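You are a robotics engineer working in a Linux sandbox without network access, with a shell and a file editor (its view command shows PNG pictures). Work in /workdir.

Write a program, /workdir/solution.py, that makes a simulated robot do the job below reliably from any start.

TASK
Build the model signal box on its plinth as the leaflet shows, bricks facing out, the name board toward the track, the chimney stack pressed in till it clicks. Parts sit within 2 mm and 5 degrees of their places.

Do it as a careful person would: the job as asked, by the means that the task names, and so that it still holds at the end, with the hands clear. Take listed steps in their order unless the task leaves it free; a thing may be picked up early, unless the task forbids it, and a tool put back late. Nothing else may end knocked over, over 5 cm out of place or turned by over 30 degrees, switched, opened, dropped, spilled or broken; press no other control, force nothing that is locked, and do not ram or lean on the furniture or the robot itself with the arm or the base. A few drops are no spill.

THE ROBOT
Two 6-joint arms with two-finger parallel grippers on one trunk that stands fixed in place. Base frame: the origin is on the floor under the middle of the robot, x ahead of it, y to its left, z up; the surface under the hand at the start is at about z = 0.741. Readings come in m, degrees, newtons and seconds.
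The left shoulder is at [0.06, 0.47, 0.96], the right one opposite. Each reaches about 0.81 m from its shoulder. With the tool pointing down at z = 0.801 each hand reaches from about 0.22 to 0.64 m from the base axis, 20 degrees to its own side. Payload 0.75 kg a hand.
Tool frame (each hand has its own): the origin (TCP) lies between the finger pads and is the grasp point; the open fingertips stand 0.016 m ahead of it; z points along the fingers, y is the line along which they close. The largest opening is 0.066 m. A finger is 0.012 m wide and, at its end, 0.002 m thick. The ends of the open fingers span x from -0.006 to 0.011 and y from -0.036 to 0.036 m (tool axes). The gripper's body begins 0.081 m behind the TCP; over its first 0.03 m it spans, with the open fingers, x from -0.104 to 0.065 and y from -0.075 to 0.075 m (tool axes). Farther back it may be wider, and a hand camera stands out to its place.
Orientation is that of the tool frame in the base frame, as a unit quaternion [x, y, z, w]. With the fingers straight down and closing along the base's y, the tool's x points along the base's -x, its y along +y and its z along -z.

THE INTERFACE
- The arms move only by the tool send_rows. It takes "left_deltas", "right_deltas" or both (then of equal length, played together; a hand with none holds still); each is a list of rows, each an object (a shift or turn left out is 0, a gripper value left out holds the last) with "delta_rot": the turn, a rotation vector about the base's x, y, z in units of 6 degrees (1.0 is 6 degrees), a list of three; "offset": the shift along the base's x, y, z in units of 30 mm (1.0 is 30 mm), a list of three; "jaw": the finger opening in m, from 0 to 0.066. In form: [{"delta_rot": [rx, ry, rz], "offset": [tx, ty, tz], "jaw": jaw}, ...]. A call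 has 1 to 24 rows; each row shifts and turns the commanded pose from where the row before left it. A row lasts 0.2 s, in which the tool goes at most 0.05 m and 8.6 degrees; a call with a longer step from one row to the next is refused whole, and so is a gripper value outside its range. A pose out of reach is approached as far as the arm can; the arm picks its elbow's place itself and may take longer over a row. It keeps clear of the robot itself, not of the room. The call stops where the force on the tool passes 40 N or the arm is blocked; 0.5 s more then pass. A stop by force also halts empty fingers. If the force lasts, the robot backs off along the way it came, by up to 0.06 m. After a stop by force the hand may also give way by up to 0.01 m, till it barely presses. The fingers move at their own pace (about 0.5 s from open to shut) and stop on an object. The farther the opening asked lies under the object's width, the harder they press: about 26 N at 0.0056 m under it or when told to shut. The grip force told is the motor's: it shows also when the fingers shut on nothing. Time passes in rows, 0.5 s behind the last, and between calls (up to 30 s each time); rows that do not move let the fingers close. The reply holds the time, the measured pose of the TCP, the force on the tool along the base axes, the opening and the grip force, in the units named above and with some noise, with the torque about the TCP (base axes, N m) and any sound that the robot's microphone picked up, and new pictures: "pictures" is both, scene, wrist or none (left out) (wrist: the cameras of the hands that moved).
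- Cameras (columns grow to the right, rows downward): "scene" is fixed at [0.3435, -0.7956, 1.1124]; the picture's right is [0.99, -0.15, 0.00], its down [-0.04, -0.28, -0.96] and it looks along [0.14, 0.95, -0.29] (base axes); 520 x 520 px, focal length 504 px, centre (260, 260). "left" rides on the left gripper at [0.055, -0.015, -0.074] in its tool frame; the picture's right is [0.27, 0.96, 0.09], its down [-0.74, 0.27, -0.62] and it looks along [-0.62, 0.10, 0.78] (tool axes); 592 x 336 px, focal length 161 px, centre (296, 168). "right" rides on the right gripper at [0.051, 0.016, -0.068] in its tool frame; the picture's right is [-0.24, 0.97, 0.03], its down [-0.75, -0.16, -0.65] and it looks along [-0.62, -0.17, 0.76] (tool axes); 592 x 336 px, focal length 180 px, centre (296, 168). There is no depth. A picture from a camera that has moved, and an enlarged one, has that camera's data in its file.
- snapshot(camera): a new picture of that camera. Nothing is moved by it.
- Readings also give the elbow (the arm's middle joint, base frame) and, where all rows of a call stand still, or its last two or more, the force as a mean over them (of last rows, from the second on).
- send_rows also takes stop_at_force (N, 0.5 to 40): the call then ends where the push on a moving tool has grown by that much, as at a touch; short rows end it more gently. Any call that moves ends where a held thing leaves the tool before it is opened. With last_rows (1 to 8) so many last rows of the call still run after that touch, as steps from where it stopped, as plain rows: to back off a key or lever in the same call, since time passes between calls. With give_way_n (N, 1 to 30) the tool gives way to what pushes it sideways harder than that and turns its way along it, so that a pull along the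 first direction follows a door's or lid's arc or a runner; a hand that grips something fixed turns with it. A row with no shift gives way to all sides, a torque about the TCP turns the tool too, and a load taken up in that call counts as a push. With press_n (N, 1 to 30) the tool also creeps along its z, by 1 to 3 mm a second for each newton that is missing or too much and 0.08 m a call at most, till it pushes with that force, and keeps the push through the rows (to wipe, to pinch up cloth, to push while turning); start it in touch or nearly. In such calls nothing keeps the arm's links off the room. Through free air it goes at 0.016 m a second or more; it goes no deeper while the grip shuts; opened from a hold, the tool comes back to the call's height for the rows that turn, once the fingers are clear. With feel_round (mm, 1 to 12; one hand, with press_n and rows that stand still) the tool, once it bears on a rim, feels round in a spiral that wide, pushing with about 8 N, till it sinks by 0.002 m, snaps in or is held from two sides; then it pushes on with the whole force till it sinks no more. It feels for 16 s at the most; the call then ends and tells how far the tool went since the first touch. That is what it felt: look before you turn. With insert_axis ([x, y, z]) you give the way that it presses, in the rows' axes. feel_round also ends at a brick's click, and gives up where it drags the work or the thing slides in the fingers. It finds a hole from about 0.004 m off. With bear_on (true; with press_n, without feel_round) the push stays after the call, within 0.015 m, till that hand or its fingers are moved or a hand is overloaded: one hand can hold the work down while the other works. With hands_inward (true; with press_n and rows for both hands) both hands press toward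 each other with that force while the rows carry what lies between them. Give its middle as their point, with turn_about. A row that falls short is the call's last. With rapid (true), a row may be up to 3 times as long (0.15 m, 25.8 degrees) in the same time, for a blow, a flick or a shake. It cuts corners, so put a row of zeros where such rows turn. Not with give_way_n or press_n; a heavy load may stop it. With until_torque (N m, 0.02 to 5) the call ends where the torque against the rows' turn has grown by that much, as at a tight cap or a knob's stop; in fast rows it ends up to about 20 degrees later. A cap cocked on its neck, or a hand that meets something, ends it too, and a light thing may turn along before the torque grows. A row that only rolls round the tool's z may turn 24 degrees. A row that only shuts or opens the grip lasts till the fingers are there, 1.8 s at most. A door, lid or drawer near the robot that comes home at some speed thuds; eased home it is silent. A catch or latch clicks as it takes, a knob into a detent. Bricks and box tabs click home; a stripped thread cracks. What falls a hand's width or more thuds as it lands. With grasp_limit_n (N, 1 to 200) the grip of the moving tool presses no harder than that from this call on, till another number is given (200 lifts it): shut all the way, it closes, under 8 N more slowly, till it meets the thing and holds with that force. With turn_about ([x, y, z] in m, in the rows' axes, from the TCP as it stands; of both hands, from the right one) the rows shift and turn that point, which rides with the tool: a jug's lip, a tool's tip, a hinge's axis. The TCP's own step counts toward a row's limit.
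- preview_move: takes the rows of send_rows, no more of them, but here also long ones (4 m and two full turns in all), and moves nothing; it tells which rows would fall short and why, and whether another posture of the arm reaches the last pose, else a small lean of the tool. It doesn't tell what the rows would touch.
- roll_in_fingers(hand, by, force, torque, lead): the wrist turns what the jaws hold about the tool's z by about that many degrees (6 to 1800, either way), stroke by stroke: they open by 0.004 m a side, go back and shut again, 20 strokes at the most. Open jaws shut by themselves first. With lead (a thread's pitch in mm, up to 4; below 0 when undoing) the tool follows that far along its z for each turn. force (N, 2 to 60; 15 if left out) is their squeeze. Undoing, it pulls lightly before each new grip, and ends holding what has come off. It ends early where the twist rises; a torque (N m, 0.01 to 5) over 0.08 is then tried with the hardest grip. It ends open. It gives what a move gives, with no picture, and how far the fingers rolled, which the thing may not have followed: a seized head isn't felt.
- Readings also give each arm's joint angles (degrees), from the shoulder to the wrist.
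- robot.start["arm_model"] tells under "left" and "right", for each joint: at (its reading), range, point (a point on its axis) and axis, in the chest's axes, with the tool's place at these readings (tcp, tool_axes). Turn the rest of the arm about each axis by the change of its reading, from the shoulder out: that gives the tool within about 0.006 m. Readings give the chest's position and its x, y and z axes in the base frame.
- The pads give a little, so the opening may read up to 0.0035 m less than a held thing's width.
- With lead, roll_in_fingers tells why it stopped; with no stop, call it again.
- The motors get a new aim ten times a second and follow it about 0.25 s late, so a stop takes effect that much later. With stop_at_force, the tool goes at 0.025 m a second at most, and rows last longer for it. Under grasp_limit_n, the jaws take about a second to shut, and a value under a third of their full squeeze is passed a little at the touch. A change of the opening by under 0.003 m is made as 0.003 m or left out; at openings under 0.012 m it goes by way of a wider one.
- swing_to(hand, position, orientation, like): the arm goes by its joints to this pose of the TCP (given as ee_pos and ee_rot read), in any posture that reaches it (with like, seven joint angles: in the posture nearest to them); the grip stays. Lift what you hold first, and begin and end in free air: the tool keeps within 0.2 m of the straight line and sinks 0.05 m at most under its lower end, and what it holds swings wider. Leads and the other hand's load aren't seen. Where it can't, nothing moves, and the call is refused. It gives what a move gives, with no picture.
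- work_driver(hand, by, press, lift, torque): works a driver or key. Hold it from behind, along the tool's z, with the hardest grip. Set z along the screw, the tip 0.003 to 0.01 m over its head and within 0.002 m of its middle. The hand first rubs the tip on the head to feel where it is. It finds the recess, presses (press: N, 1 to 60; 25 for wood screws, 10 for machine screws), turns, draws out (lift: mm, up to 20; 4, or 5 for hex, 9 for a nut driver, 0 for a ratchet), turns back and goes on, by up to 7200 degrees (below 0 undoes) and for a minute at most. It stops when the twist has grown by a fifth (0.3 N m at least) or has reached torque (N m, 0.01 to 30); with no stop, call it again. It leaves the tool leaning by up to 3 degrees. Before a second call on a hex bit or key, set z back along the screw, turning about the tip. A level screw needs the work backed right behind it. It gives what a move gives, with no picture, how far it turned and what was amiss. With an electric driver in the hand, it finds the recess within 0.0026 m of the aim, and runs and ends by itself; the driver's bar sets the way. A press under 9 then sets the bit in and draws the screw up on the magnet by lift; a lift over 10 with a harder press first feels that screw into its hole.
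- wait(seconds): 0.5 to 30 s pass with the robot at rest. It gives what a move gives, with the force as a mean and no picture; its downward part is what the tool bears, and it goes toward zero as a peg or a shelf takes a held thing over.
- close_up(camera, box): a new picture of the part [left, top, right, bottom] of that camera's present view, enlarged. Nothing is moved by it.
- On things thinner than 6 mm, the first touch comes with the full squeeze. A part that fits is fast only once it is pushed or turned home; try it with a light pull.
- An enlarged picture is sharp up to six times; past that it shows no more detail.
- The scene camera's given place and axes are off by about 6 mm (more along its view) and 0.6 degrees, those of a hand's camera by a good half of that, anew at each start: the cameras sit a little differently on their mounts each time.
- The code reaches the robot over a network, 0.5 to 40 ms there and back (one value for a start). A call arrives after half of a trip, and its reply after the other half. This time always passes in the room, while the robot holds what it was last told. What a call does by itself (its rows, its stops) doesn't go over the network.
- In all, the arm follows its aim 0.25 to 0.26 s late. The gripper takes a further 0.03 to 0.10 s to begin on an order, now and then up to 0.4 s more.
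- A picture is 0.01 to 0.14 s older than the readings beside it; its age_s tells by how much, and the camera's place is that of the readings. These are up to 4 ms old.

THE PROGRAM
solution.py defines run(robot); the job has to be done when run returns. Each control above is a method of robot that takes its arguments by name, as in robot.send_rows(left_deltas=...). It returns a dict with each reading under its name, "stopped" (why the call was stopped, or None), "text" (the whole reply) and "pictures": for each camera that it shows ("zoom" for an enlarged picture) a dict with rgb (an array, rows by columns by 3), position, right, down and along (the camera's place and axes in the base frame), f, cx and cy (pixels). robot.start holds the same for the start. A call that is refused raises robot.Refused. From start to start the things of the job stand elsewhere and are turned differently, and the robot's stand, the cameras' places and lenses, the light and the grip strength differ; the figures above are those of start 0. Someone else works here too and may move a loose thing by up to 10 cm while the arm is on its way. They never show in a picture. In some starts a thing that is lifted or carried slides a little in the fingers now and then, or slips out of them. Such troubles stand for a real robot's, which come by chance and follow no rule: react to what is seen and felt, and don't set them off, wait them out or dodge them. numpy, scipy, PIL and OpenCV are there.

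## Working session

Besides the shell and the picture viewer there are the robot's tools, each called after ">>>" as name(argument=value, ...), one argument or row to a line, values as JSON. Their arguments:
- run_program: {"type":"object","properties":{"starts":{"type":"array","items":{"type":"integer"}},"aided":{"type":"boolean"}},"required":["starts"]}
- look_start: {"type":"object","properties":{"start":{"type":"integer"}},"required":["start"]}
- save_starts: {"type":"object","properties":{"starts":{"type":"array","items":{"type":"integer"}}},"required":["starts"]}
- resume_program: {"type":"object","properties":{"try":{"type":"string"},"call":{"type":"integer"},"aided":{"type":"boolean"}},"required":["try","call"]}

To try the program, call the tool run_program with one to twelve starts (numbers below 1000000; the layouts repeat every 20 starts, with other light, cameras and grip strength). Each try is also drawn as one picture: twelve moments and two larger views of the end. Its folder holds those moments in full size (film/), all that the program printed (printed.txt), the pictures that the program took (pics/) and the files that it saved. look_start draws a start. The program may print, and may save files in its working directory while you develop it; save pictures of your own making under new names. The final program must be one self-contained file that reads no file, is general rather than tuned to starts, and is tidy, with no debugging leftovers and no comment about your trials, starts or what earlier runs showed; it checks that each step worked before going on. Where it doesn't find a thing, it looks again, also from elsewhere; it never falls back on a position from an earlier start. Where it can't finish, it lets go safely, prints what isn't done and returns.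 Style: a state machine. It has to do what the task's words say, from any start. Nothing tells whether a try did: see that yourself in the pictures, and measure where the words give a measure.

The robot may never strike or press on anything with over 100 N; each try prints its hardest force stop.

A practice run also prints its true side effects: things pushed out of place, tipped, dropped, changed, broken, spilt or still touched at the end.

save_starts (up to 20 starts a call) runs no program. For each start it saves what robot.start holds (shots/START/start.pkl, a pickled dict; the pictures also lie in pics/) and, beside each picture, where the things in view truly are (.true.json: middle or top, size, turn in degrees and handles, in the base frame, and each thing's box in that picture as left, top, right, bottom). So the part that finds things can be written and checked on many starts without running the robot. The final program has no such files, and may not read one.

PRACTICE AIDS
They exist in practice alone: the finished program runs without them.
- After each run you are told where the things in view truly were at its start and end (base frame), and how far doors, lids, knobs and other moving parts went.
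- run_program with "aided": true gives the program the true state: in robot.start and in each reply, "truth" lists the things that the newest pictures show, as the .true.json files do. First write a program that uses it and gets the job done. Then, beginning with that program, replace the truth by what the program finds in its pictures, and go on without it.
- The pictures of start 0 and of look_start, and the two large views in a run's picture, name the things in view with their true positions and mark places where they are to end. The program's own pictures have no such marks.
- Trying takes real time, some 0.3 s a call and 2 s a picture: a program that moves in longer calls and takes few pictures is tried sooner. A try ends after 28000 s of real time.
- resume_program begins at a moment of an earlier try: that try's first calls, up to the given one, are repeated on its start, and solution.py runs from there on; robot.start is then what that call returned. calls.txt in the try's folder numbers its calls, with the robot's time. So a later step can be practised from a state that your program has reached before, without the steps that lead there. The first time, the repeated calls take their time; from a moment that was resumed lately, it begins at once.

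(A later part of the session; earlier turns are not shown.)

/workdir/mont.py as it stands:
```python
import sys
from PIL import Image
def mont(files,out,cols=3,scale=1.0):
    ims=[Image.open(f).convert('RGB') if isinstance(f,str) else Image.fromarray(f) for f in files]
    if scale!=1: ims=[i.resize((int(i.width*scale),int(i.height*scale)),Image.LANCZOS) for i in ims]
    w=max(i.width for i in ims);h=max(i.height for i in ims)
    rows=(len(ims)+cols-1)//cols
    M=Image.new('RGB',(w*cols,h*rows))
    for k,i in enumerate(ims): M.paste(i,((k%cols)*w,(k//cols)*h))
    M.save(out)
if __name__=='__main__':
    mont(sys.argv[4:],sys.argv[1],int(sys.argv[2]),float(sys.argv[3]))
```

```bash
cd /workdir; p=runs/004_start0/pics; python3 mont.py /tmp/a.png 2 1 $p/072_right.png $p/076_right.png $p/079_right.png $p/081_zoom.png;  python3 mont.py /tmp/b.png 2 1 $p/082_scene.png $p/083_zoom.png; python3 -c "
import pickle,numpy as np
from scipy.spatial.transform import Rotation as R
np.set_printoptions(precision=3,suppress=True,linewidth=200)
for s in range(20):
    d=pickle.load(open(f'shots/{s}/start.pkl','rb'))
    o=[]
    for h in ('left','right'):
        p=d['pictures'][h]; M=R.from_quat(d[h+'_ee_rot']).as_matrix()
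        o+= [M.T@(p['position']-d[h+'_ee_pos']), M.T@p['along'],p['f']]
    p=d['pictures']['scene']
    print(s,*o,p['position'],p['f'])
"; python3 mont.py /tmp/c.png 5 0.6 $(for i in $(seq 0 19); do echo shots/$i/pics/000_scene.png; done)
```

```text
0 [ 0.054 -0.015 -0.073] [-0.618  0.101  0.78 ] 161.3 [ 0.052  0.016 -0.068] [-0.622 -0.173  0.763] 179.8 [ 0.344 -0.796  1.112] 503.6
1 [ 0.049 -0.012 -0.071] [-0.608  0.179  0.773] 164.0 [ 0.049  0.014 -0.069] [-0.626 -0.221  0.748] 188.0 [ 0.09  -0.702  1.136] 603.7
2 [ 0.053 -0.015 -0.073] [-0.536  0.082  0.84 ] 166.6 [ 0.055  0.013 -0.07 ] [-0.593 -0.157  0.79 ] 192.6 [0.566 0.825 1.052] 448.6
3 [ 0.051 -0.019 -0.071] [-0.537  0.134  0.833] 192.5 [ 0.055  0.017 -0.071] [-0.543 -0.089  0.835] 180.6 [ 0.117 -1.2    1.147] 714.3
4 [ 0.053 -0.016 -0.073] [-0.532  0.2    0.823] 202.2 [ 0.049  0.018 -0.073] [-0.568 -0.217  0.794] 165.1 [0.182 1.075 1.321] 714.3
5 [ 0.051 -0.011 -0.071] [-0.517  0.14   0.845] 164.1 [ 0.055  0.017 -0.07 ] [-0.617 -0.098  0.781] 163.3 [ 0.28  -1.213  1.235] 703.7
6 [ 0.049 -0.014 -0.069] [-0.613  0.153  0.775] 188.1 [ 0.057  0.016 -0.071] [-0.596 -0.111  0.795] 197.5 [ 0.292 -0.808  1.18 ] 531.1
7 [ 0.052 -0.015 -0.073] [-0.631  0.204  0.748] 164.4 [ 0.048  0.01  -0.067] [-0.553 -0.193  0.811] 191.8 [0.275 1.095 1.19 ] 714.3
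8 [ 0.053 -0.017 -0.073] [-0.643  0.122  0.756] 182.3 [ 0.05   0.015 -0.072] [-0.534 -0.114  0.838] 167.4 [ 0.245 -0.765  1.19 ] 461.8
9 [ 0.049 -0.006 -0.07 ] [-0.622  0.22   0.752] 168.0 [ 0.052  0.01  -0.072] [-0.646 -0.116  0.755] 190.6 [ 0.056 -0.729  1.123] 621.8
10 [ 0.049 -0.016 -0.071] [-0.611  0.1    0.785] 168.2 [ 0.048  0.016 -0.071] [-0.572 -0.128  0.81 ] 169.6 [-0.182  0.381  1.263] 508.9
11 [ 0.049 -0.014 -0.072] [-0.604  0.162  0.781] 200.3 [ 0.053  0.008 -0.073] [-0.632 -0.193  0.751] 177.9 [ 0.035 -0.862  1.045] 654.8
12 [ 0.046 -0.018 -0.07 ] [-0.605  0.11   0.789] 199.7 [ 0.054  0.014 -0.071] [-0.572 -0.203  0.794] 193.7 [0.213 1.115 1.24 ] 714.3
13 [ 0.044 -0.015 -0.069] [-0.526  0.156  0.836] 164.5 [ 0.055  0.019 -0.071] [-0.584 -0.217  0.782] 163.3 [ 0.243 -0.748  1.101] 462.6
14 [ 0.048 -0.018 -0.072] [-0.547  0.172  0.819] 187.1 [ 0.049  0.008 -0.071] [-0.628 -0.164  0.761] 161.7 [0.103 0.677 1.091] 594.1
15 [ 0.049 -0.008 -0.069] [-0.631  0.175  0.755] 187.8 [ 0.047  0.014 -0.069] [-0.526 -0.114  0.843] 188.1 [ 0.088 -0.715  1.223] 645.6
16 [ 0.049 -0.014 -0.072] [-0.628  0.199  0.752] 175.0 [ 0.05   0.016 -0.068] [-0.613 -0.144  0.777] 177.4 [-0.176 -0.446  1.133] 491.8
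17 [ 0.047 -0.018 -0.07 ] [-0.636  0.164  0.754] 163.7 [ 0.055  0.018 -0.071] [-0.616 -0.235  0.752] 197.2 [0.076 1.052 1.359] 714.3
18 [ 0.044 -0.014 -0.068] [-0.581  0.112  0.806] 193.6 [ 0.055  0.008 -0.073] [-0.621 -0.199  0.759] 179.2 [0.105 0.955 1.132] 655.0
19 [ 0.048 -0.012 -0.07 ] [-0.534  0.119  0.837] 175.5 [ 0.056  0.011 -0.068] [-0.575 -0.128  0.808] 194.8 [ 0.142 -0.781  1.195] 530.2
```

View /tmp/a.png

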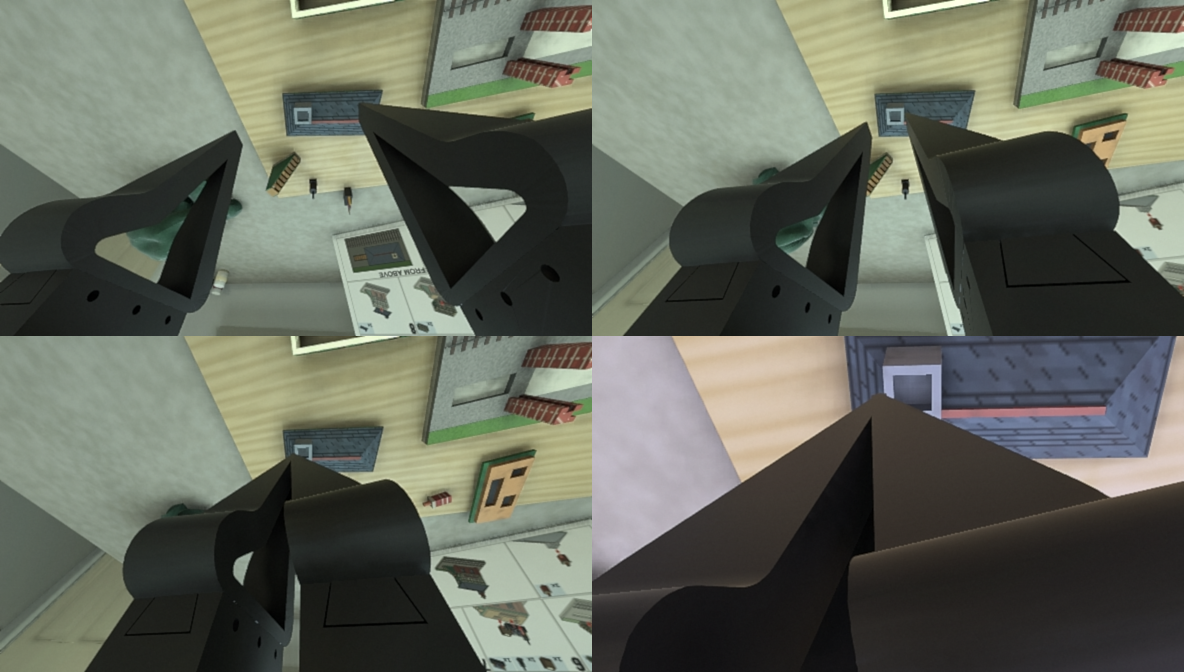

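View /tmp/b.png

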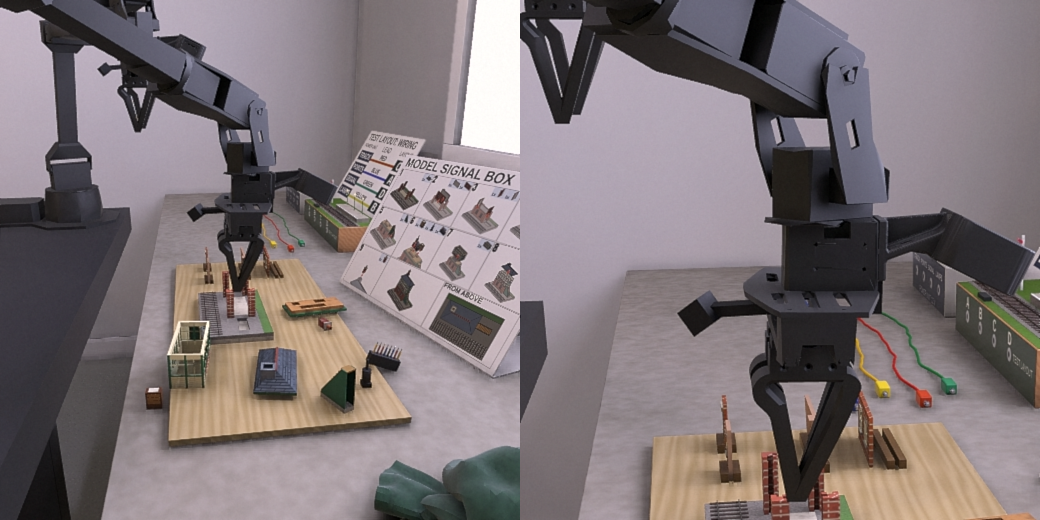

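View /tmp/c.png

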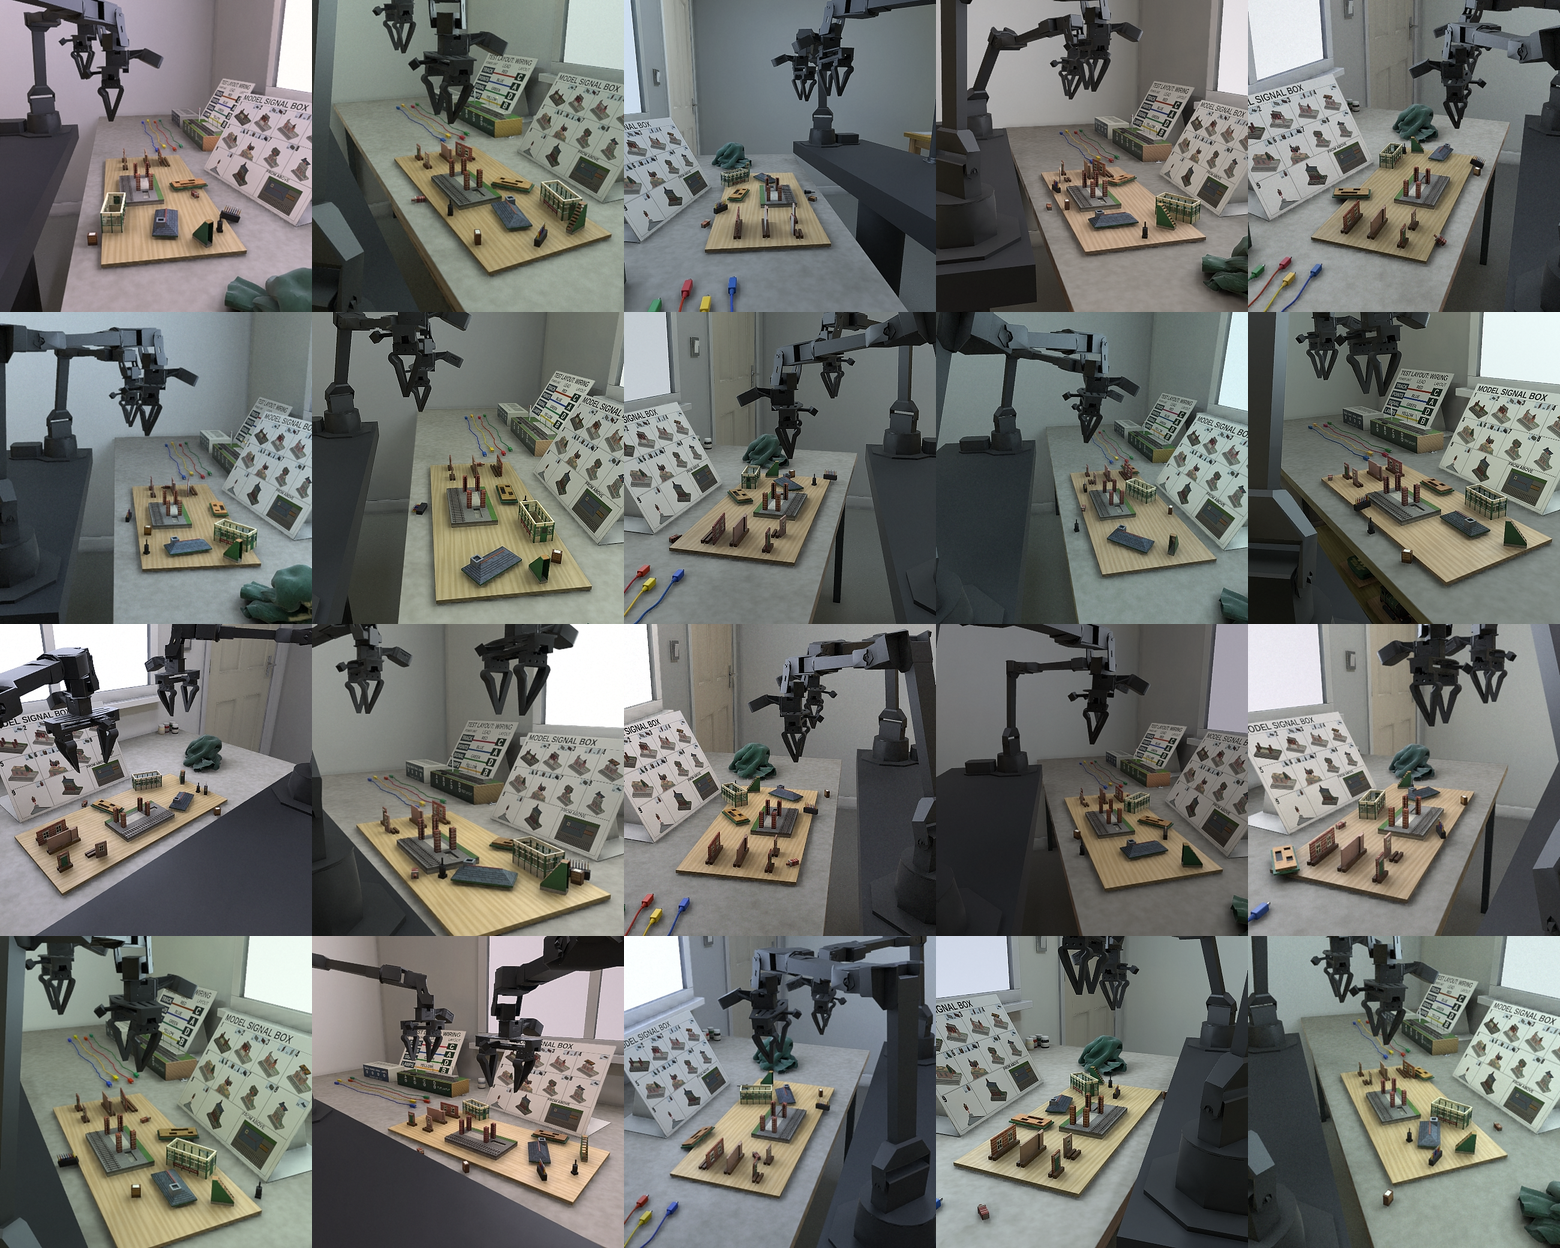

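```bash
mkdir -p /workdir/dev && cd /workdir; cat > dev/base0.py <<'E'
import numpy as np, pickle, time
from scipy.spatial.transform import Rotation as Rot
np.set_printoptions(precision=2,suppress=True,linewidth=200)
def Rx(a): return Rot.from_rotvec([a,0,0]).as_matrix()
def Ry(a): return Rot.from_rotvec([0,a,0]).as_matrix()
def Rz(a): return Rot.from_rotvec([0,0,a]).as_matrix()
def pose(R=np.eye(3),p=(0,0,0)):
    T=np.eye(4);T[:3,:3]=R;T[:3,3]=p;return T
RT=np.array([[0,0,1],[0,1,0],[-1,0,0.]])
DOWN=np.diag([-1.,1,-1])
L1,L2,L3,A0=0.30585,0.3,0.1997,np.radians(11.23)
def fk(q,sg):
    R1=Rz(sg*q[0]);S=np.array([0.06,-sg*0.47,0.96])
    e=S+R1@Ry(q[1]+A0)@[0,0,L1]
    R3=R1@Ry(q[1]+q[2]-np.pi/2);w=e+R3[:,0]*L2
    R=R3@Rx(sg*q[3])@Ry(q[4])@Rx(sg*q[5])@RT
    return pose(R,w+R[:,2]*L3)
def ik(T,sg):
    S=np.array([0.06,-sg*0.47,0.96]);w=T[:3,3]-T[:3,2]*L3-S
    az=np.arctan2(w[1],w[0]);r=np.hypot(w[0],w[1]);d=np.linalg.norm(w)
    if d>L1+L2-0.012: return None
    a=np.arctan2(r,w[2])-np.arccos((L1**2+d*d-L2**2)/(2*L1*d))
    b=np.pi-np.arccos((L1**2+L2**2-d*d)/(2*L1*L2))
    q2=a-A0;q3=b+A0
    M=(Rz(az)@Ry(q2+q3-np.pi/2)).T@T[:3,:3]@RT.T
    q5=np.arccos(M[0,0]);q4=np.arctan2(M[1,0],-M[2,0]);q6=np.arctan2(M[0,1],M[0,2])
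    return np.array([sg*az,q2,q3,sg*q4,q5,sg*q6])
class Arm:
    def __init__(s,robot,name):
        s.robot,s.name=robot,name;s.sg=1 if name=='right' else -1
        s.r=robot.start;s.cmd=s.read()
        p=robot.start['pictures'][name];s.f=p['f']
        s.mount=np.linalg.inv(s.cmd)@campose(p)
    def read(s): return pose(Rot.from_quat(s.r[s.name+'_ee_rot']).as_matrix(),s.r[s.name+'_ee_pos'])
    def path(s,Ts,**k):
        rows=[]
        for T in Ts:
            rows.append({'offset':list((T[:3,3]-s.cmd[:3,3])/0.03),'delta_rot':list(Rot.from_matrix(T[:3,:3]@s.cmd[:3,:3].T).as_rotvec(degrees=True)/6)});s.cmd=T
        for i in range(0,len(rows),24):
            s.r=s.robot.send_rows(**{s.name+'_deltas':rows[i:i+24]},**k)
            if s.r['stopped']: print('STOP',s.r['stopped'])
    def joint(s,q):
        q0=ik(s.cmd,s.sg)
        for n in range(1,200):
            Ts=[s.cmd]+[fk(q0+(q-q0)*(i+1)/n,s.sg) for i in range(n)]
            if all(np.linalg.norm(a[:3,3]-b[:3,3])<0.035 and Rot.from_matrix(a[:3,:3]@b[:3,:3].T).magnitude()<0.14 for a,b in zip(Ts,Ts[1:])): break
        s.path(Ts[1:])
    def jaw(s,w): s.r=s.robot.send_rows(**{s.name+'_deltas':[{'jaw':w}]})
    def look_pose(s,t,R,d,px=(296,60)):
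        ray=np.array([(px[0]-296)/s.f,(px[1]-168)/s.f,1]);ray=s.mount[:3,:3]@ray/np.linalg.norm(ray)
        return pose(R,np.array(t)-R@(s.mount[:3,3]+d*ray))
def campose(p):
    R=np.array([p['right'],p['down'],p['along']]).T
    u,_,v=np.linalg.svd(R)
    return pose(u@v,p['position'])
E
cat > dev/collect1.py <<'E'
def run(robot):
    rng=np.random.default_rng(1)
    L,Rr=Arm(robot,'left'),Arm(robot,'right')
    tr={t['name']:t for t in robot.start['truth']}
    out=[]
    def zoom(cam,box,tag,arm=None):
        p=dict(robot.close_up(camera=cam,box=[int(b) for b in box])['pictures']['zoom']);p.update(cam=cam,tag=tag)
        if arm: p.update(read=arm.read(),cmd=arm.cmd,q=arm.r[cam+'_joint angles'],jaw=arm.r[cam+'_grip_width'])
        out.append(p)
    for a in (L,Rr):
        print(np.degrees(ik(a.cmd,a.sg)),robot.start['arm_model'][a.name]['at'])
        a.park=ik(pose(DOWN,[0.3,-a.sg*0.33,1.08]),a.sg);a.joint(a.park)
    zoom('scene',[0,0,520,520],'all')
    for n,t in tr.items():
        if 'size' not in t or 'plug' in n or 'board' in n or 'leaf' in n: continue
        p=robot.start['pictures']['scene'];c=np.linalg.inv(campose(p))@np.r_[t['centre'],1]
        u=c[:2]/c[2]*p['f']+260;h=max(44,max(t['size'])*0.55*p['f']/c[2])
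        u=np.clip(u,h,520-h);zoom('scene',[u[0]-h,u[1]-h,u[0]+h,u[1]+h],n)
    pl=np.array(tr['signal box plinth']['centre'])
    for a in (L,Rr):
        k=0
        while k<NV:
            lean=rng.uniform(0,0.75);d=rng.uniform(0,6.28)
            R=Rot.from_rotvec([lean*np.cos(d),lean*np.sin(d),0]).as_matrix()@Rz(rng.uniform(-3.14,3.14))@DOWN
            T=a.look_pose(pl,R,rng.uniform(0.2,0.3));q=ik(T,a.sg)
            if q is None or T[2,3]<0.87 or T[0,3]>0.52 or abs(q[5])>2.9 or not 0.3<q[4]<2.1 or abs(q[3])>1.4: continue
            a.joint(q);k+=1
            zoom(a.name,[0,0,592,336],'wide',a);zoom(a.name,[180,0,412,132],'plinth',a)
        a.joint(ik(pose(DOWN,[pl[0],pl[1]-a.sg*0.25,0.92]),a.sg))
        for w in (0.066,0.04,0.02,0.0):
            a.jaw(w);zoom(a.name,[0,0,592,336],'fingers',a);zoom(a.name,[200,70,392,179],'tips',a)
        a.jaw(0.066)
        if a is Rr:
            T=a.look_pose([0.79,pl[1],0.87],Rz(0.3)@Ry(-0.75)@DOWN,0.42);a.joint(ik(T,a.sg))
            zoom(a.name,[0,0,592,336],'leafwide',a)
            for y in (0,45,90):
                for x in (195,280): zoom(a.name,[x,y,x+110,y+62],'leaf',a)
        a.joint(a.park)
    pickle.dump((out,tr),open('data.pkl','wb'))
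NV=24
E
cat dev/base0.py dev/collect1.py > solution.py
```

```text
(no output)
```

>>> run_program(
  starts=[0,7],
  aided=true,
)

```text
start 0: the program crashed; ended at 210 s after 200 calls; force stops 0; side effects: none; picture: runs/005_start0/film.png
truly, at the start (base frame, m): two-window wall middle [0.499, 0.246, 0.775], turned -92.0 degrees; flue wall middle [0.448, 0.242, 0.775], turned -90.0 degrees; door wall middle [0.371, 0.282, 0.775], turned -90.0 degrees; one-window wall middle [0.371, 0.202, 0.775], turned -90.0 degrees; socketed floor middle [0.55, 0.013, 0.759], turned 7.0 degrees; lever frame middle [0.606, -0.184, 0.764], turned -4.0 degrees; model stove middle [0.559, -0.237, 0.771], turned 85.0 degrees; model desk middle [0.282, -0.226, 0.753], turned -4.0 degrees; glazed cabin middle [0.33, -0.154, 0.776], turned 83.0 degrees; slate roof middle [0.446, -0.193, 0.768], turned 78.0 degrees; green stair unit middle [0.509, -0.269, 0.78], turned 114.0 degrees; brick chimney stack middle [0.553, -0.057, 0.758], turned 103.0 degrees; signal box plinth middle [0.403, 0.008, 0.782], turned -90.0 degrees; signal box kit board middle [0.446, 0.008, 0.751], turned -90.0 degrees
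truly, at the end (base frame, m): two-window wall middle [0.499, 0.246, 0.775], turned -92.0 degrees; flue wall middle [0.448, 0.242, 0.775], turned -90.0 degrees; door wall middle [0.371, 0.282, 0.775], turned -90.0 degrees; one-window wall middle [0.371, 0.202, 0.775], turned -90.0 degrees; socketed floor middle [0.55, 0.013, 0.759], turned 7.0 degrees; lever frame middle [0.606, -0.184, 0.764], turned -4.0 degrees; model stove middle [0.559, -0.237, 0.771], turned 85.0 degrees; model desk middle [0.282, -0.226, 0.753], turned -4.0 degrees; glazed cabin middle [0.33, -0.154, 0.776], turned 83.0 degrees; slate roof middle [0.446, -0.193, 0.768], turned 78.0 degrees; green stair unit middle [0.509, -0.269, 0.78], turned 114.0 degrees; brick chimney stack middle [0.553, -0.057, 0.758], turned 103.0 degrees; signal box plinth middle [0.403, 0.008, 0.782], turned -90.0 degrees; signal box kit board middle [0.446, 0.008, 0.751], turned -90.0 degrees; green t-shirt middle [0.588, -0.501, 0.772], its own corners (two of the hem, then the upper outer ends) [[0.667, -0.497, 0.742], [0.595, -0.505, 0.742], [0.539, -0.403, 0.742], [0.643, -0.578, 0.742]], the middle of its top edge [0.504, -0.479, 0.746], 20% lying open
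[59.91 10.63 71.86  0.09 98.49 59.58] [59.91, 10.6, 0.01, 71.88, 0.17, 98.53, 59.61]
[52.8  20.2  73.18  0.04 87.51 52.57] [52.81, 20.27, 0.0, 73.05, 0.09, 87.65, 52.56]
Traceback (most recent call last):
  File "solution.py", line 89, in run
    T=a.look_pose([0.79,pl[1],0.87],Rz(0.3)@Ry(-0.75)@DOWN,0.42);a.joint(ik(T,a.sg))
                                                                 ~~~~~~~^^^^^^^^^^^^
  File "solution.py", line 45, in joint
    Ts=[s.cmd]+[fk(q0+(q-q0)*(i+1)/n,s.sg) for i in range(n)]
                       ~^~~
TypeError: unsupported operand type(s) for -: 'NoneType' and 'float'

start 7: the program crashed; ended at 201 s after 200 calls; force stops 0; side effects: none; picture: runs/005_start7/film.png
truly, at the start (base frame, m): two-window wall middle [0.548, 0.179, 0.784], turned -91.0 degrees; flue wall middle [0.498, 0.177, 0.784], turned -95.0 degrees; door wall middle [0.424, 0.223, 0.784], turned -95.0 degrees; one-window wall middle [0.402, 0.143, 0.784], turned -107.0 degrees; socketed floor middle [0.565, -0.098, 0.768], turned 121.0 degrees; lever frame middle [0.306, -0.343, 0.777], turned 165.0 degrees; model stove middle [0.356, -0.268, 0.78], turned -118.0 degrees; model desk middle [0.439, -0.344, 0.772], turned -130.0 degrees; glazed cabin middle [0.562, -0.245, 0.785], turned 92.0 degrees; slate roof middle [0.439, -0.239, 0.776], turned 123.0 degrees; green stair unit middle [0.508, -0.337, 0.789], turned 6.0 degrees; brick chimney stack middle [0.652, 0.189, 0.756], turned -34.0 degrees; signal box plinth middle [0.432, -0.05, 0.791], turned -95.0 degrees; signal box kit board middle [0.474, -0.054, 0.759], turned -95.0 degrees; blue plug middle [0.582, 0.355, 0.756], turned 85.0 degrees; red plug middle [0.658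, 0.348, 0.756], turned 85.0 degrees
truly, at the end (base frame, m): two-window wall middle [0.548, 0.179, 0.784], turned -91.0 degrees; flue wall middle [0.498, 0.177, 0.784], turned -95.0 degrees; door wall middle [0.424, 0.223, 0.784], turned -95.0 degrees; one-window wall middle [0.402, 0.143, 0.784], turned -107.0 degrees; socketed floor middle [0.565, -0.098, 0.768], turned 121.0 degrees; lever frame middle [0.306, -0.343, 0.777], turned 165.0 degrees; model stove middle [0.356, -0.268, 0.78], turned -118.0 degrees; model desk middle [0.439, -0.344, 0.772], turned -130.0 degrees; glazed cabin middle [0.562, -0.245, 0.785], turned 92.0 degrees; slate roof middle [0.439, -0.239, 0.776], turned 123.0 degrees; green stair unit middle [0.508, -0.337, 0.789], turned 6.0 degrees; brick chimney stack middle [0.652, 0.189, 0.756], turned -34.0 degrees; signal box plinth middle [0.432, -0.05, 0.791], turned -95.0 degrees; signal box kit board middle [0.474, -0.054, 0.759], turned -95.0 degrees; green t-shirt middle [0.569, -0.574, 0.781], its own corners (two of the hem, then the upper outer ends) [[0.649, -0.577, 0.751], [0.576, -0.579, 0.751], [0.529, -0.472, 0.75], [0.617, -0.656, 0.75]], the middle of its top edge [0.488, -0.544, 0.754], 20% lying open; blue plug middle [0.582, 0.355, 0.756], turned 85.0 degrees
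[44.55 22.34 75.77 -0.09 82.93 44.1 ] [44.53, 22.36, 0.01, 75.75, -0.04, 83.01, 44.12]
[50.3   6.3  79.65 -0.16 94.97 50.06] [50.22, 6.33, 0.01, 79.61, -0.06, 95.01, 49.98]
Traceback (most recent call last):
  File "solution.py", line 89, in run
    T=a.look_pose([0.79,pl[1],0.87],Rz(0.3)@Ry(-0.75)@DOWN,0.42);a.joint(ik(T,a.sg))
                                                                 ~~~~~~~^^^^^^^^^^^^
  File "solution.py", line 45, in joint
    Ts=[s.cmd]+[fk(q0+(q-q0)*(i+1)/n,s.sg) for i in range(n)]
                       ~^~~
TypeError: unsupported operand type(s) for -: 'NoneType' and 'float'
```

```bash
cd /workdir; ls runs
```

```text
002_start1
003_start0
004_start0
005_start0
005_start7
```

```bash
cd /workdir; python3 - <<'E'
s=open('dev/collect1.py').read()
s=s.replace("T=a.look_pose([0.79,pl[1],0.87],Rz(0.3)@Ry(-0.75)@DOWN,0.42);a.joint(ik(T,a.sg))","""for yaw in (0.3,0.4,0.5,0.6,0.7,0.8):
                q=ik(a.look_pose([pl[0]+0.385,pl[1]-0.01,0.87],Rz(yaw)@Ry(-0.95)@DOWN,0.45),a.sg)
                if q is not None: break
            a.joint(q)""")
s=s.replace("for y in (0,45,90)","for y in (0,60)").replace("zoom(a.name,[x,y,x+110,y+62]","zoom(a.name,[x,y,x+120,y+68]").replace("(195,280)","(185,290)")
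open('dev/collect1.py','w').write(s)
E
cat dev/base0.py dev/collect1.py > solution.py
```

```text
(no output)
```

>>> run_program(
  starts=[0,7,13,18],
  aided=true,
)

```text
start 0: the program ran to its end; ended at 214 s after 207 calls; force stops 0; side effects: none; picture: runs/006_start0/film.png
truly, at the start (base frame, m): two-window wall middle [0.499, 0.246, 0.775], turned -92.0 degrees; flue wall middle [0.448, 0.242, 0.775], turned -90.0 degrees; door wall middle [0.371, 0.282, 0.775], turned -90.0 degrees; one-window wall middle [0.371, 0.202, 0.775], turned -90.0 degrees; socketed floor middle [0.55, 0.013, 0.759], turned 7.0 degrees; lever frame middle [0.606, -0.184, 0.764], turned -4.0 degrees; model stove middle [0.559, -0.237, 0.771], turned 85.0 degrees; model desk middle [0.282, -0.226, 0.753], turned -4.0 degrees; glazed cabin middle [0.33, -0.154, 0.776], turned 83.0 degrees; slate roof middle [0.446, -0.193, 0.768], turned 78.0 degrees; green stair unit middle [0.509, -0.269, 0.78], turned 114.0 degrees; brick chimney stack middle [0.553, -0.057, 0.758], turned 103.0 degrees; signal box plinth middle [0.403, 0.008, 0.782], turned -90.0 degrees; signal box kit board middle [0.446, 0.008, 0.751], turned -90.0 degrees
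truly, at the end (base frame, m): two-window wall middle [0.499, 0.246, 0.775], turned -92.0 degrees; flue wall middle [0.448, 0.242, 0.775], turned -90.0 degrees; door wall middle [0.371, 0.282, 0.775], turned -90.0 degrees; one-window wall middle [0.371, 0.202, 0.775], turned -90.0 degrees; socketed floor middle [0.55, 0.013, 0.759], turned 7.0 degrees; lever frame middle [0.606, -0.184, 0.764], turned -4.0 degrees; model stove middle [0.559, -0.237, 0.771], turned 85.0 degrees; model desk middle [0.282, -0.226, 0.753], turned -4.0 degrees; glazed cabin middle [0.33, -0.154, 0.776], turned 83.0 degrees; slate roof middle [0.446, -0.193, 0.768], turned 78.0 degrees; green stair unit middle [0.509, -0.269, 0.78], turned 114.0 degrees; brick chimney stack middle [0.553, -0.057, 0.758], turned 103.0 degrees; blue plug middle [0.516, 0.425, 0.747], turned 90.0 degrees; yellow plug middle [0.555, 0.469, 0.747], turned 90.0 degrees
[59.91 10.63 71.86  0.09 98.49 59.58] [59.91, 10.6, 0.01, 71.88, 0.17, 98.53, 59.61]
[52.8  20.2  73.18  0.04 87.51 52.57] [52.81, 20.27, 0.0, 73.05, 0.09, 87.65, 52.56]

start 7: the program ran to its end; ended at 206 s after 207 calls; force stops 0; side effects: none; picture: runs/006_start7/film.png
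truly, at the start (base frame, m): two-window wall middle [0.548, 0.179, 0.784], turned -91.0 degrees; flue wall middle [0.498, 0.177, 0.784], turned -95.0 degrees; door wall middle [0.424, 0.223, 0.784], turned -95.0 degrees; one-window wall middle [0.402, 0.143, 0.784], turned -107.0 degrees; socketed floor middle [0.565, -0.098, 0.768], turned 121.0 degrees; lever frame middle [0.306, -0.343, 0.777], turned 165.0 degrees; model stove middle [0.356, -0.268, 0.78], turned -118.0 degrees; model desk middle [0.439, -0.344, 0.772], turned -130.0 degrees; glazed cabin middle [0.562, -0.245, 0.785], turned 92.0 degrees; slate roof middle [0.439, -0.239, 0.776], turned 123.0 degrees; green stair unit middle [0.508, -0.337, 0.789], turned 6.0 degrees; brick chimney stack middle [0.652, 0.189, 0.756], turned -34.0 degrees; signal box plinth middle [0.432, -0.05, 0.791], turned -95.0 degrees; signal box kit board middle [0.474, -0.054, 0.759], turned -95.0 degrees; blue plug middle [0.582, 0.355, 0.756], turned 85.0 degrees; red plug middle [0.658, 0.348, 0.756], turned 85.0 degrees
truly, at the end (base frame, m): two-window wall middle [0.548, 0.179, 0.784], turned -91.0 degrees; flue wall middle [0.498, 0.177, 0.784], turned -95.0 degrees; door wall middle [0.424, 0.223, 0.784], turned -95.0 degrees; one-window wall middle [0.402, 0.143, 0.784], turned -107.0 degrees; socketed floor middle [0.565, -0.098, 0.768], turned 121.0 degrees; lever frame middle [0.306, -0.343, 0.777], turned 165.0 degrees; model stove middle [0.356, -0.268, 0.78], turned -118.0 degrees; model desk middle [0.439, -0.344, 0.772], turned -130.0 degrees; glazed cabin middle [0.562, -0.245, 0.785], turned 92.0 degrees; slate roof middle [0.439, -0.239, 0.776], turned 123.0 degrees; green stair unit middle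 [0.508, -0.337, 0.789], turned 6.0 degrees; brick chimney stack middle [0.652, 0.189, 0.756], turned -34.0 degrees; blue plug middle [0.582, 0.355, 0.756], turned 85.0 degrees; signal box plinth middle [0.432, -0.05, 0.791], turned -95.0 degrees
[44.55 22.34 75.77 -0.09 82.93 44.1 ] [44.53, 22.36, 0.01, 75.75, -0.04, 83.01, 44.12]
[50.3   6.3  79.65 -0.16 94.97 50.06] [50.22, 6.33, 0.01, 79.61, -0.06, 95.01, 49.98]

start 13: the program ran to its end; ended at 225 s after 210 calls; force stops 0; side effects: none; picture: runs/006_start13/film.png
truly, at the start (base frame, m): two-window wall middle [0.486, 0.281, 0.765], turned -85.0 degrees; flue wall middle [0.418, 0.274, 0.765], turned -85.0 degrees; door wall middle [0.34, 0.305, 0.765], turned -85.0 degrees; one-window wall middle [0.333, 0.247, 0.765], turned -80.0 degrees; socketed floor middle [0.539, 0.019, 0.75], turned -45.0 degrees; lever frame middle [0.538, -0.065, 0.759], turned -112.0 degrees; model stove middle [0.298, -0.106, 0.751], turned 168.0 degrees; model desk middle [0.293, -0.013, 0.744], turned -54.0 degrees; glazed cabin middle [0.526, 0.165, 0.766], turned -140.0 degrees; slate roof middle [0.452, -0.138, 0.758], turned 11.0 degrees; green stair unit middle [0.54, -0.218, 0.77], turned -11.0 degrees; brick chimney stack middle [0.53, 0.296, 0.749], turned -88.0 degrees; signal box plinth middle [0.396, 0.047, 0.772], turned -85.0 degrees; blue plug middle [0.467, 0.473, 0.738], turned 95.0 degrees; signal box kit board middle [0.437, 0.051, 0.741], turned -85.0 degrees; red plug middle [0.543, 0.48, 0.738], turned 95.0 degrees
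truly, at the end (base frame, m): two-window wall middle [0.486, 0.281, 0.765], turned -85.0 degrees; flue wall middle [0.418, 0.274, 0.765], turned -85.0 degrees; door wall middle [0.34, 0.305, 0.765], turned -85.0 degrees; one-window wall middle [0.333, 0.247, 0.765], turned -80.0 degrees; socketed floor middle [0.539, 0.019, 0.75], turned -45.0 degrees; lever frame middle [0.538, -0.065, 0.759], turned -112.0 degrees; model stove middle [0.298, -0.106, 0.751], turned 168.0 degrees; model desk middle [0.293, -0.013, 0.744], turned -54.0 degrees; glazed cabin middle [0.526, 0.165, 0.766], turned -140.0 degrees; slate roof middle [0.452, -0.138, 0.758], turned 11.0 degrees; green stair unit middle [0.54, -0.218, 0.77], turned -11.0 degrees; brick chimney stack middle [0.53, 0.296, 0.749], turned -88.0 degrees; blue plug middle [0.467, 0.473, 0.738], turned 95.0 degrees; yellow plug middle [0.501, 0.52, 0.738], turned 95.0 degrees; signal box plinth middle [0.396, 0.047, 0.772], turned -85.0 degrees; red plug middle [0.543, 0.48, 0.738], turned 95.0 degrees
[21.4   5.29 84.54  0.08 90.99 21.4 ] [21.37, 5.26, 0.01, 84.56, 0.13, 91.01, 21.28]
[52.66 19.25 68.74 -0.13 92.92 52.31] [52.63, 19.29, 0.01, 68.66, -0.04, 92.99, 52.31]

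start 18: the program ran to its end; ended at 202 s after 202 calls; force stops 0; side effects: none; picture: runs/006_start18/film.png
truly, at the start (base frame, m): two-window wall middle [0.474, 0.316, 0.774], turned -97.0 degrees; flue wall middle [0.408, 0.324, 0.774], turned -97.0 degrees; door wall middle [0.341, 0.369, 0.774], turned -97.0 degrees; one-window wall middle [0.345, 0.296, 0.774], turned -102.0 degrees; socketed floor middle [0.479, 0.178, 0.759], turned -9.0 degrees; lever frame middle [0.332, -0.075, 0.768], turned 89.0 degrees; model stove middle [0.369, -0.152, 0.77], turned -69.0 degrees; model desk middle [0.196, -0.124, 0.753], turned -151.0 degrees; glazed cabin middle [0.433, -0.089, 0.775], turned 135.0 degrees; slate roof middle [0.457, 0.05, 0.767], turned -81.0 degrees; green stair unit middle [0.416, -0.172, 0.779], turned 176.0 degrees; brick chimney stack middle [0.414, 0.501, 0.748], turned 137.0 degrees; signal box plinth middle [0.341, 0.113, 0.781], turned -97.0 degrees; signal box kit board middle [0.381, 0.108, 0.751], turned -97.0 degrees; signal box leaflet middle [0.701, 0.048, 0.879], turned -92.0 degrees; green t-shirt middle [0.461, -0.414, 0.773], its own corners (two of the hem, then the upper outer ends) [[0.54, -0.419, 0.743], [0.468, -0.419, 0.743], [0.424, -0.311, 0.743], [0.507, -0.497, 0.743]], the middle of its top edge [0.381, -0.382, 0.747], 20% lying open
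truly, at the end (base frame, m): two-window wall middle [0.474, 0.316, 0.774], turned -97.0 degrees; flue wall middle [0.408, 0.324, 0.774], turned -97.0 degrees; door wall middle [0.341, 0.369, 0.774], turned -97.0 degrees; one-window wall middle [0.345, 0.296, 0.774], turned -102.0 degrees; socketed floor middle [0.479, 0.178, 0.759], turned -9.0 degrees; lever frame middle [0.332, -0.075, 0.768], turned 89.0 degrees; model stove middle [0.369, -0.152, 0.77], turned -69.0 degrees; model desk middle [0.196, -0.124, 0.753], turned -151.0 degrees; glazed cabin middle [0.433, -0.089, 0.775], turned 135.0 degrees; slate roof middle [0.457, 0.05, 0.767], turned -81.0 degrees; green stair unit middle [0.416, -0.172, 0.779], turned 176.0 degrees; brick chimney stack middle [0.414, 0.501, 0.748], turned 137.0 degrees; green t-shirt middle [0.461, -0.414, 0.773], its own corners (two of the hem, then the upper outer ends) [[0.54, -0.419, 0.743], [0.468, -0.419, 0.743], [0.424, -0.311, 0.743], [0.507, -0.497, 0.743]], the middle of its top edge [0.381, -0.382, 0.747], 20% lying open; signal box plinth middle [0.341, 0.113, 0.781], turned -97.0 degrees; signal box kit board middle [0.381, 0.108, 0.751], turned -97.0 degrees; blue plug middle [0.5, 0.514, 0.748], turned 83.0 degrees
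[37.47 -6.73 93.6  -0.11 93.93 37.34] [37.4, -6.72, 0.01, 93.62, -0.05, 93.96, 37.24]
[54.71 29.16 56.95 -0.09 94.8  54.36] [54.68, 29.2, 0.0, 56.87, -0.01, 94.89, 54.21]
```

```bash
cd /workdir; ls runs
```

```text
002_start1
003_start0
004_start0
005_start0
005_start7
006_start0
006_start13
006_start18
006_start7
```

```bash
cd /workdir; cat > dev/dat.py <<'E'
import pickle,sys,numpy as np,cv2
sys.path.insert(0,'/workdir')
from mont import mont
def load(s,run='006'): return pickle.load(open(f'/workdir/runs/{run}_start{s}/data.pkl','rb'))
E
cd dev; python3 - <<'E'
from dat import *
ims=[]
for s in (0,13):
    o,tr=load(s)
    L=[p for p in o if p['tag']=='leaf']
    f=L[0]['f'];M=np.zeros((680,1150,3),np.uint8)
    for p in L:
        x=int(round(L[0]['cx']-p['cx']));y=int(round(L[0]['cy']-p['cy']))
        M[y:y+336,x:x+592]=p['rgb']
    ims.append(M[::-1,::-1].copy())
mont(ims,'/tmp/a.png',1)
E
```

```text
(no output)
```

View /tmp/a.png

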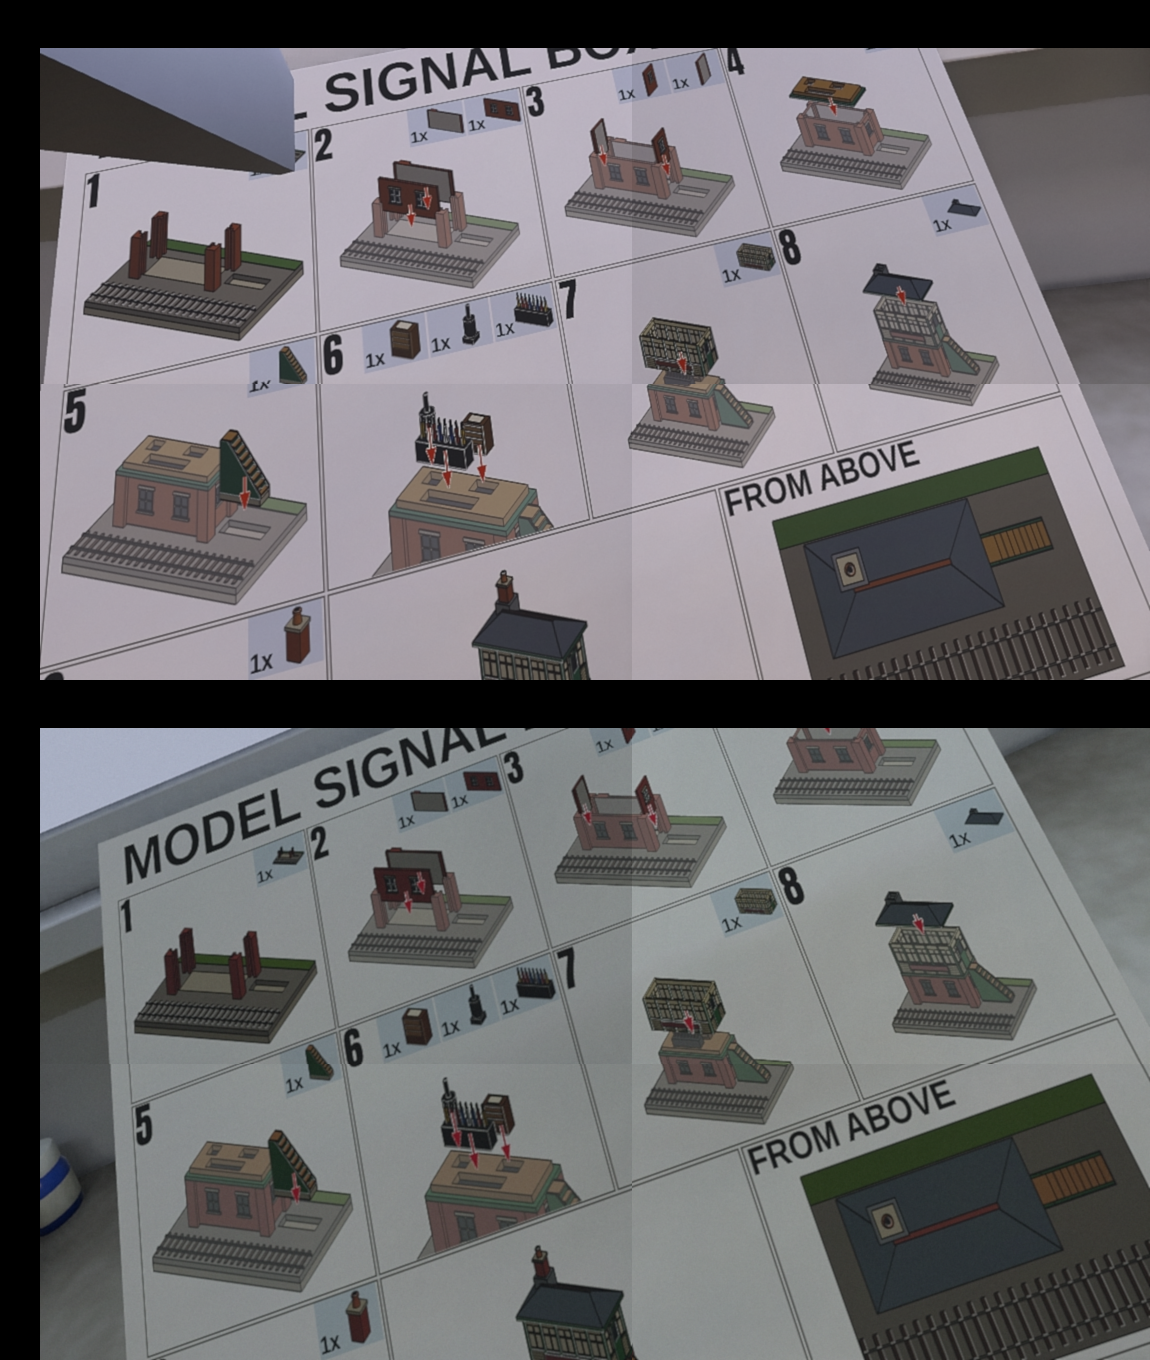

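```bash
cd /workdir/dev; python3 - <<'E'
from dat import *
o,tr=load(0)
L=[p['rgb'] for p in o if p['tag']=='plinth']
mont(L[0:3]+L[24:27]+[p['rgb'] for p in o if p['tag']=='tips'][1:4],'/tmp/a.png',3,0.85)
E
```

```text
(no output)
```

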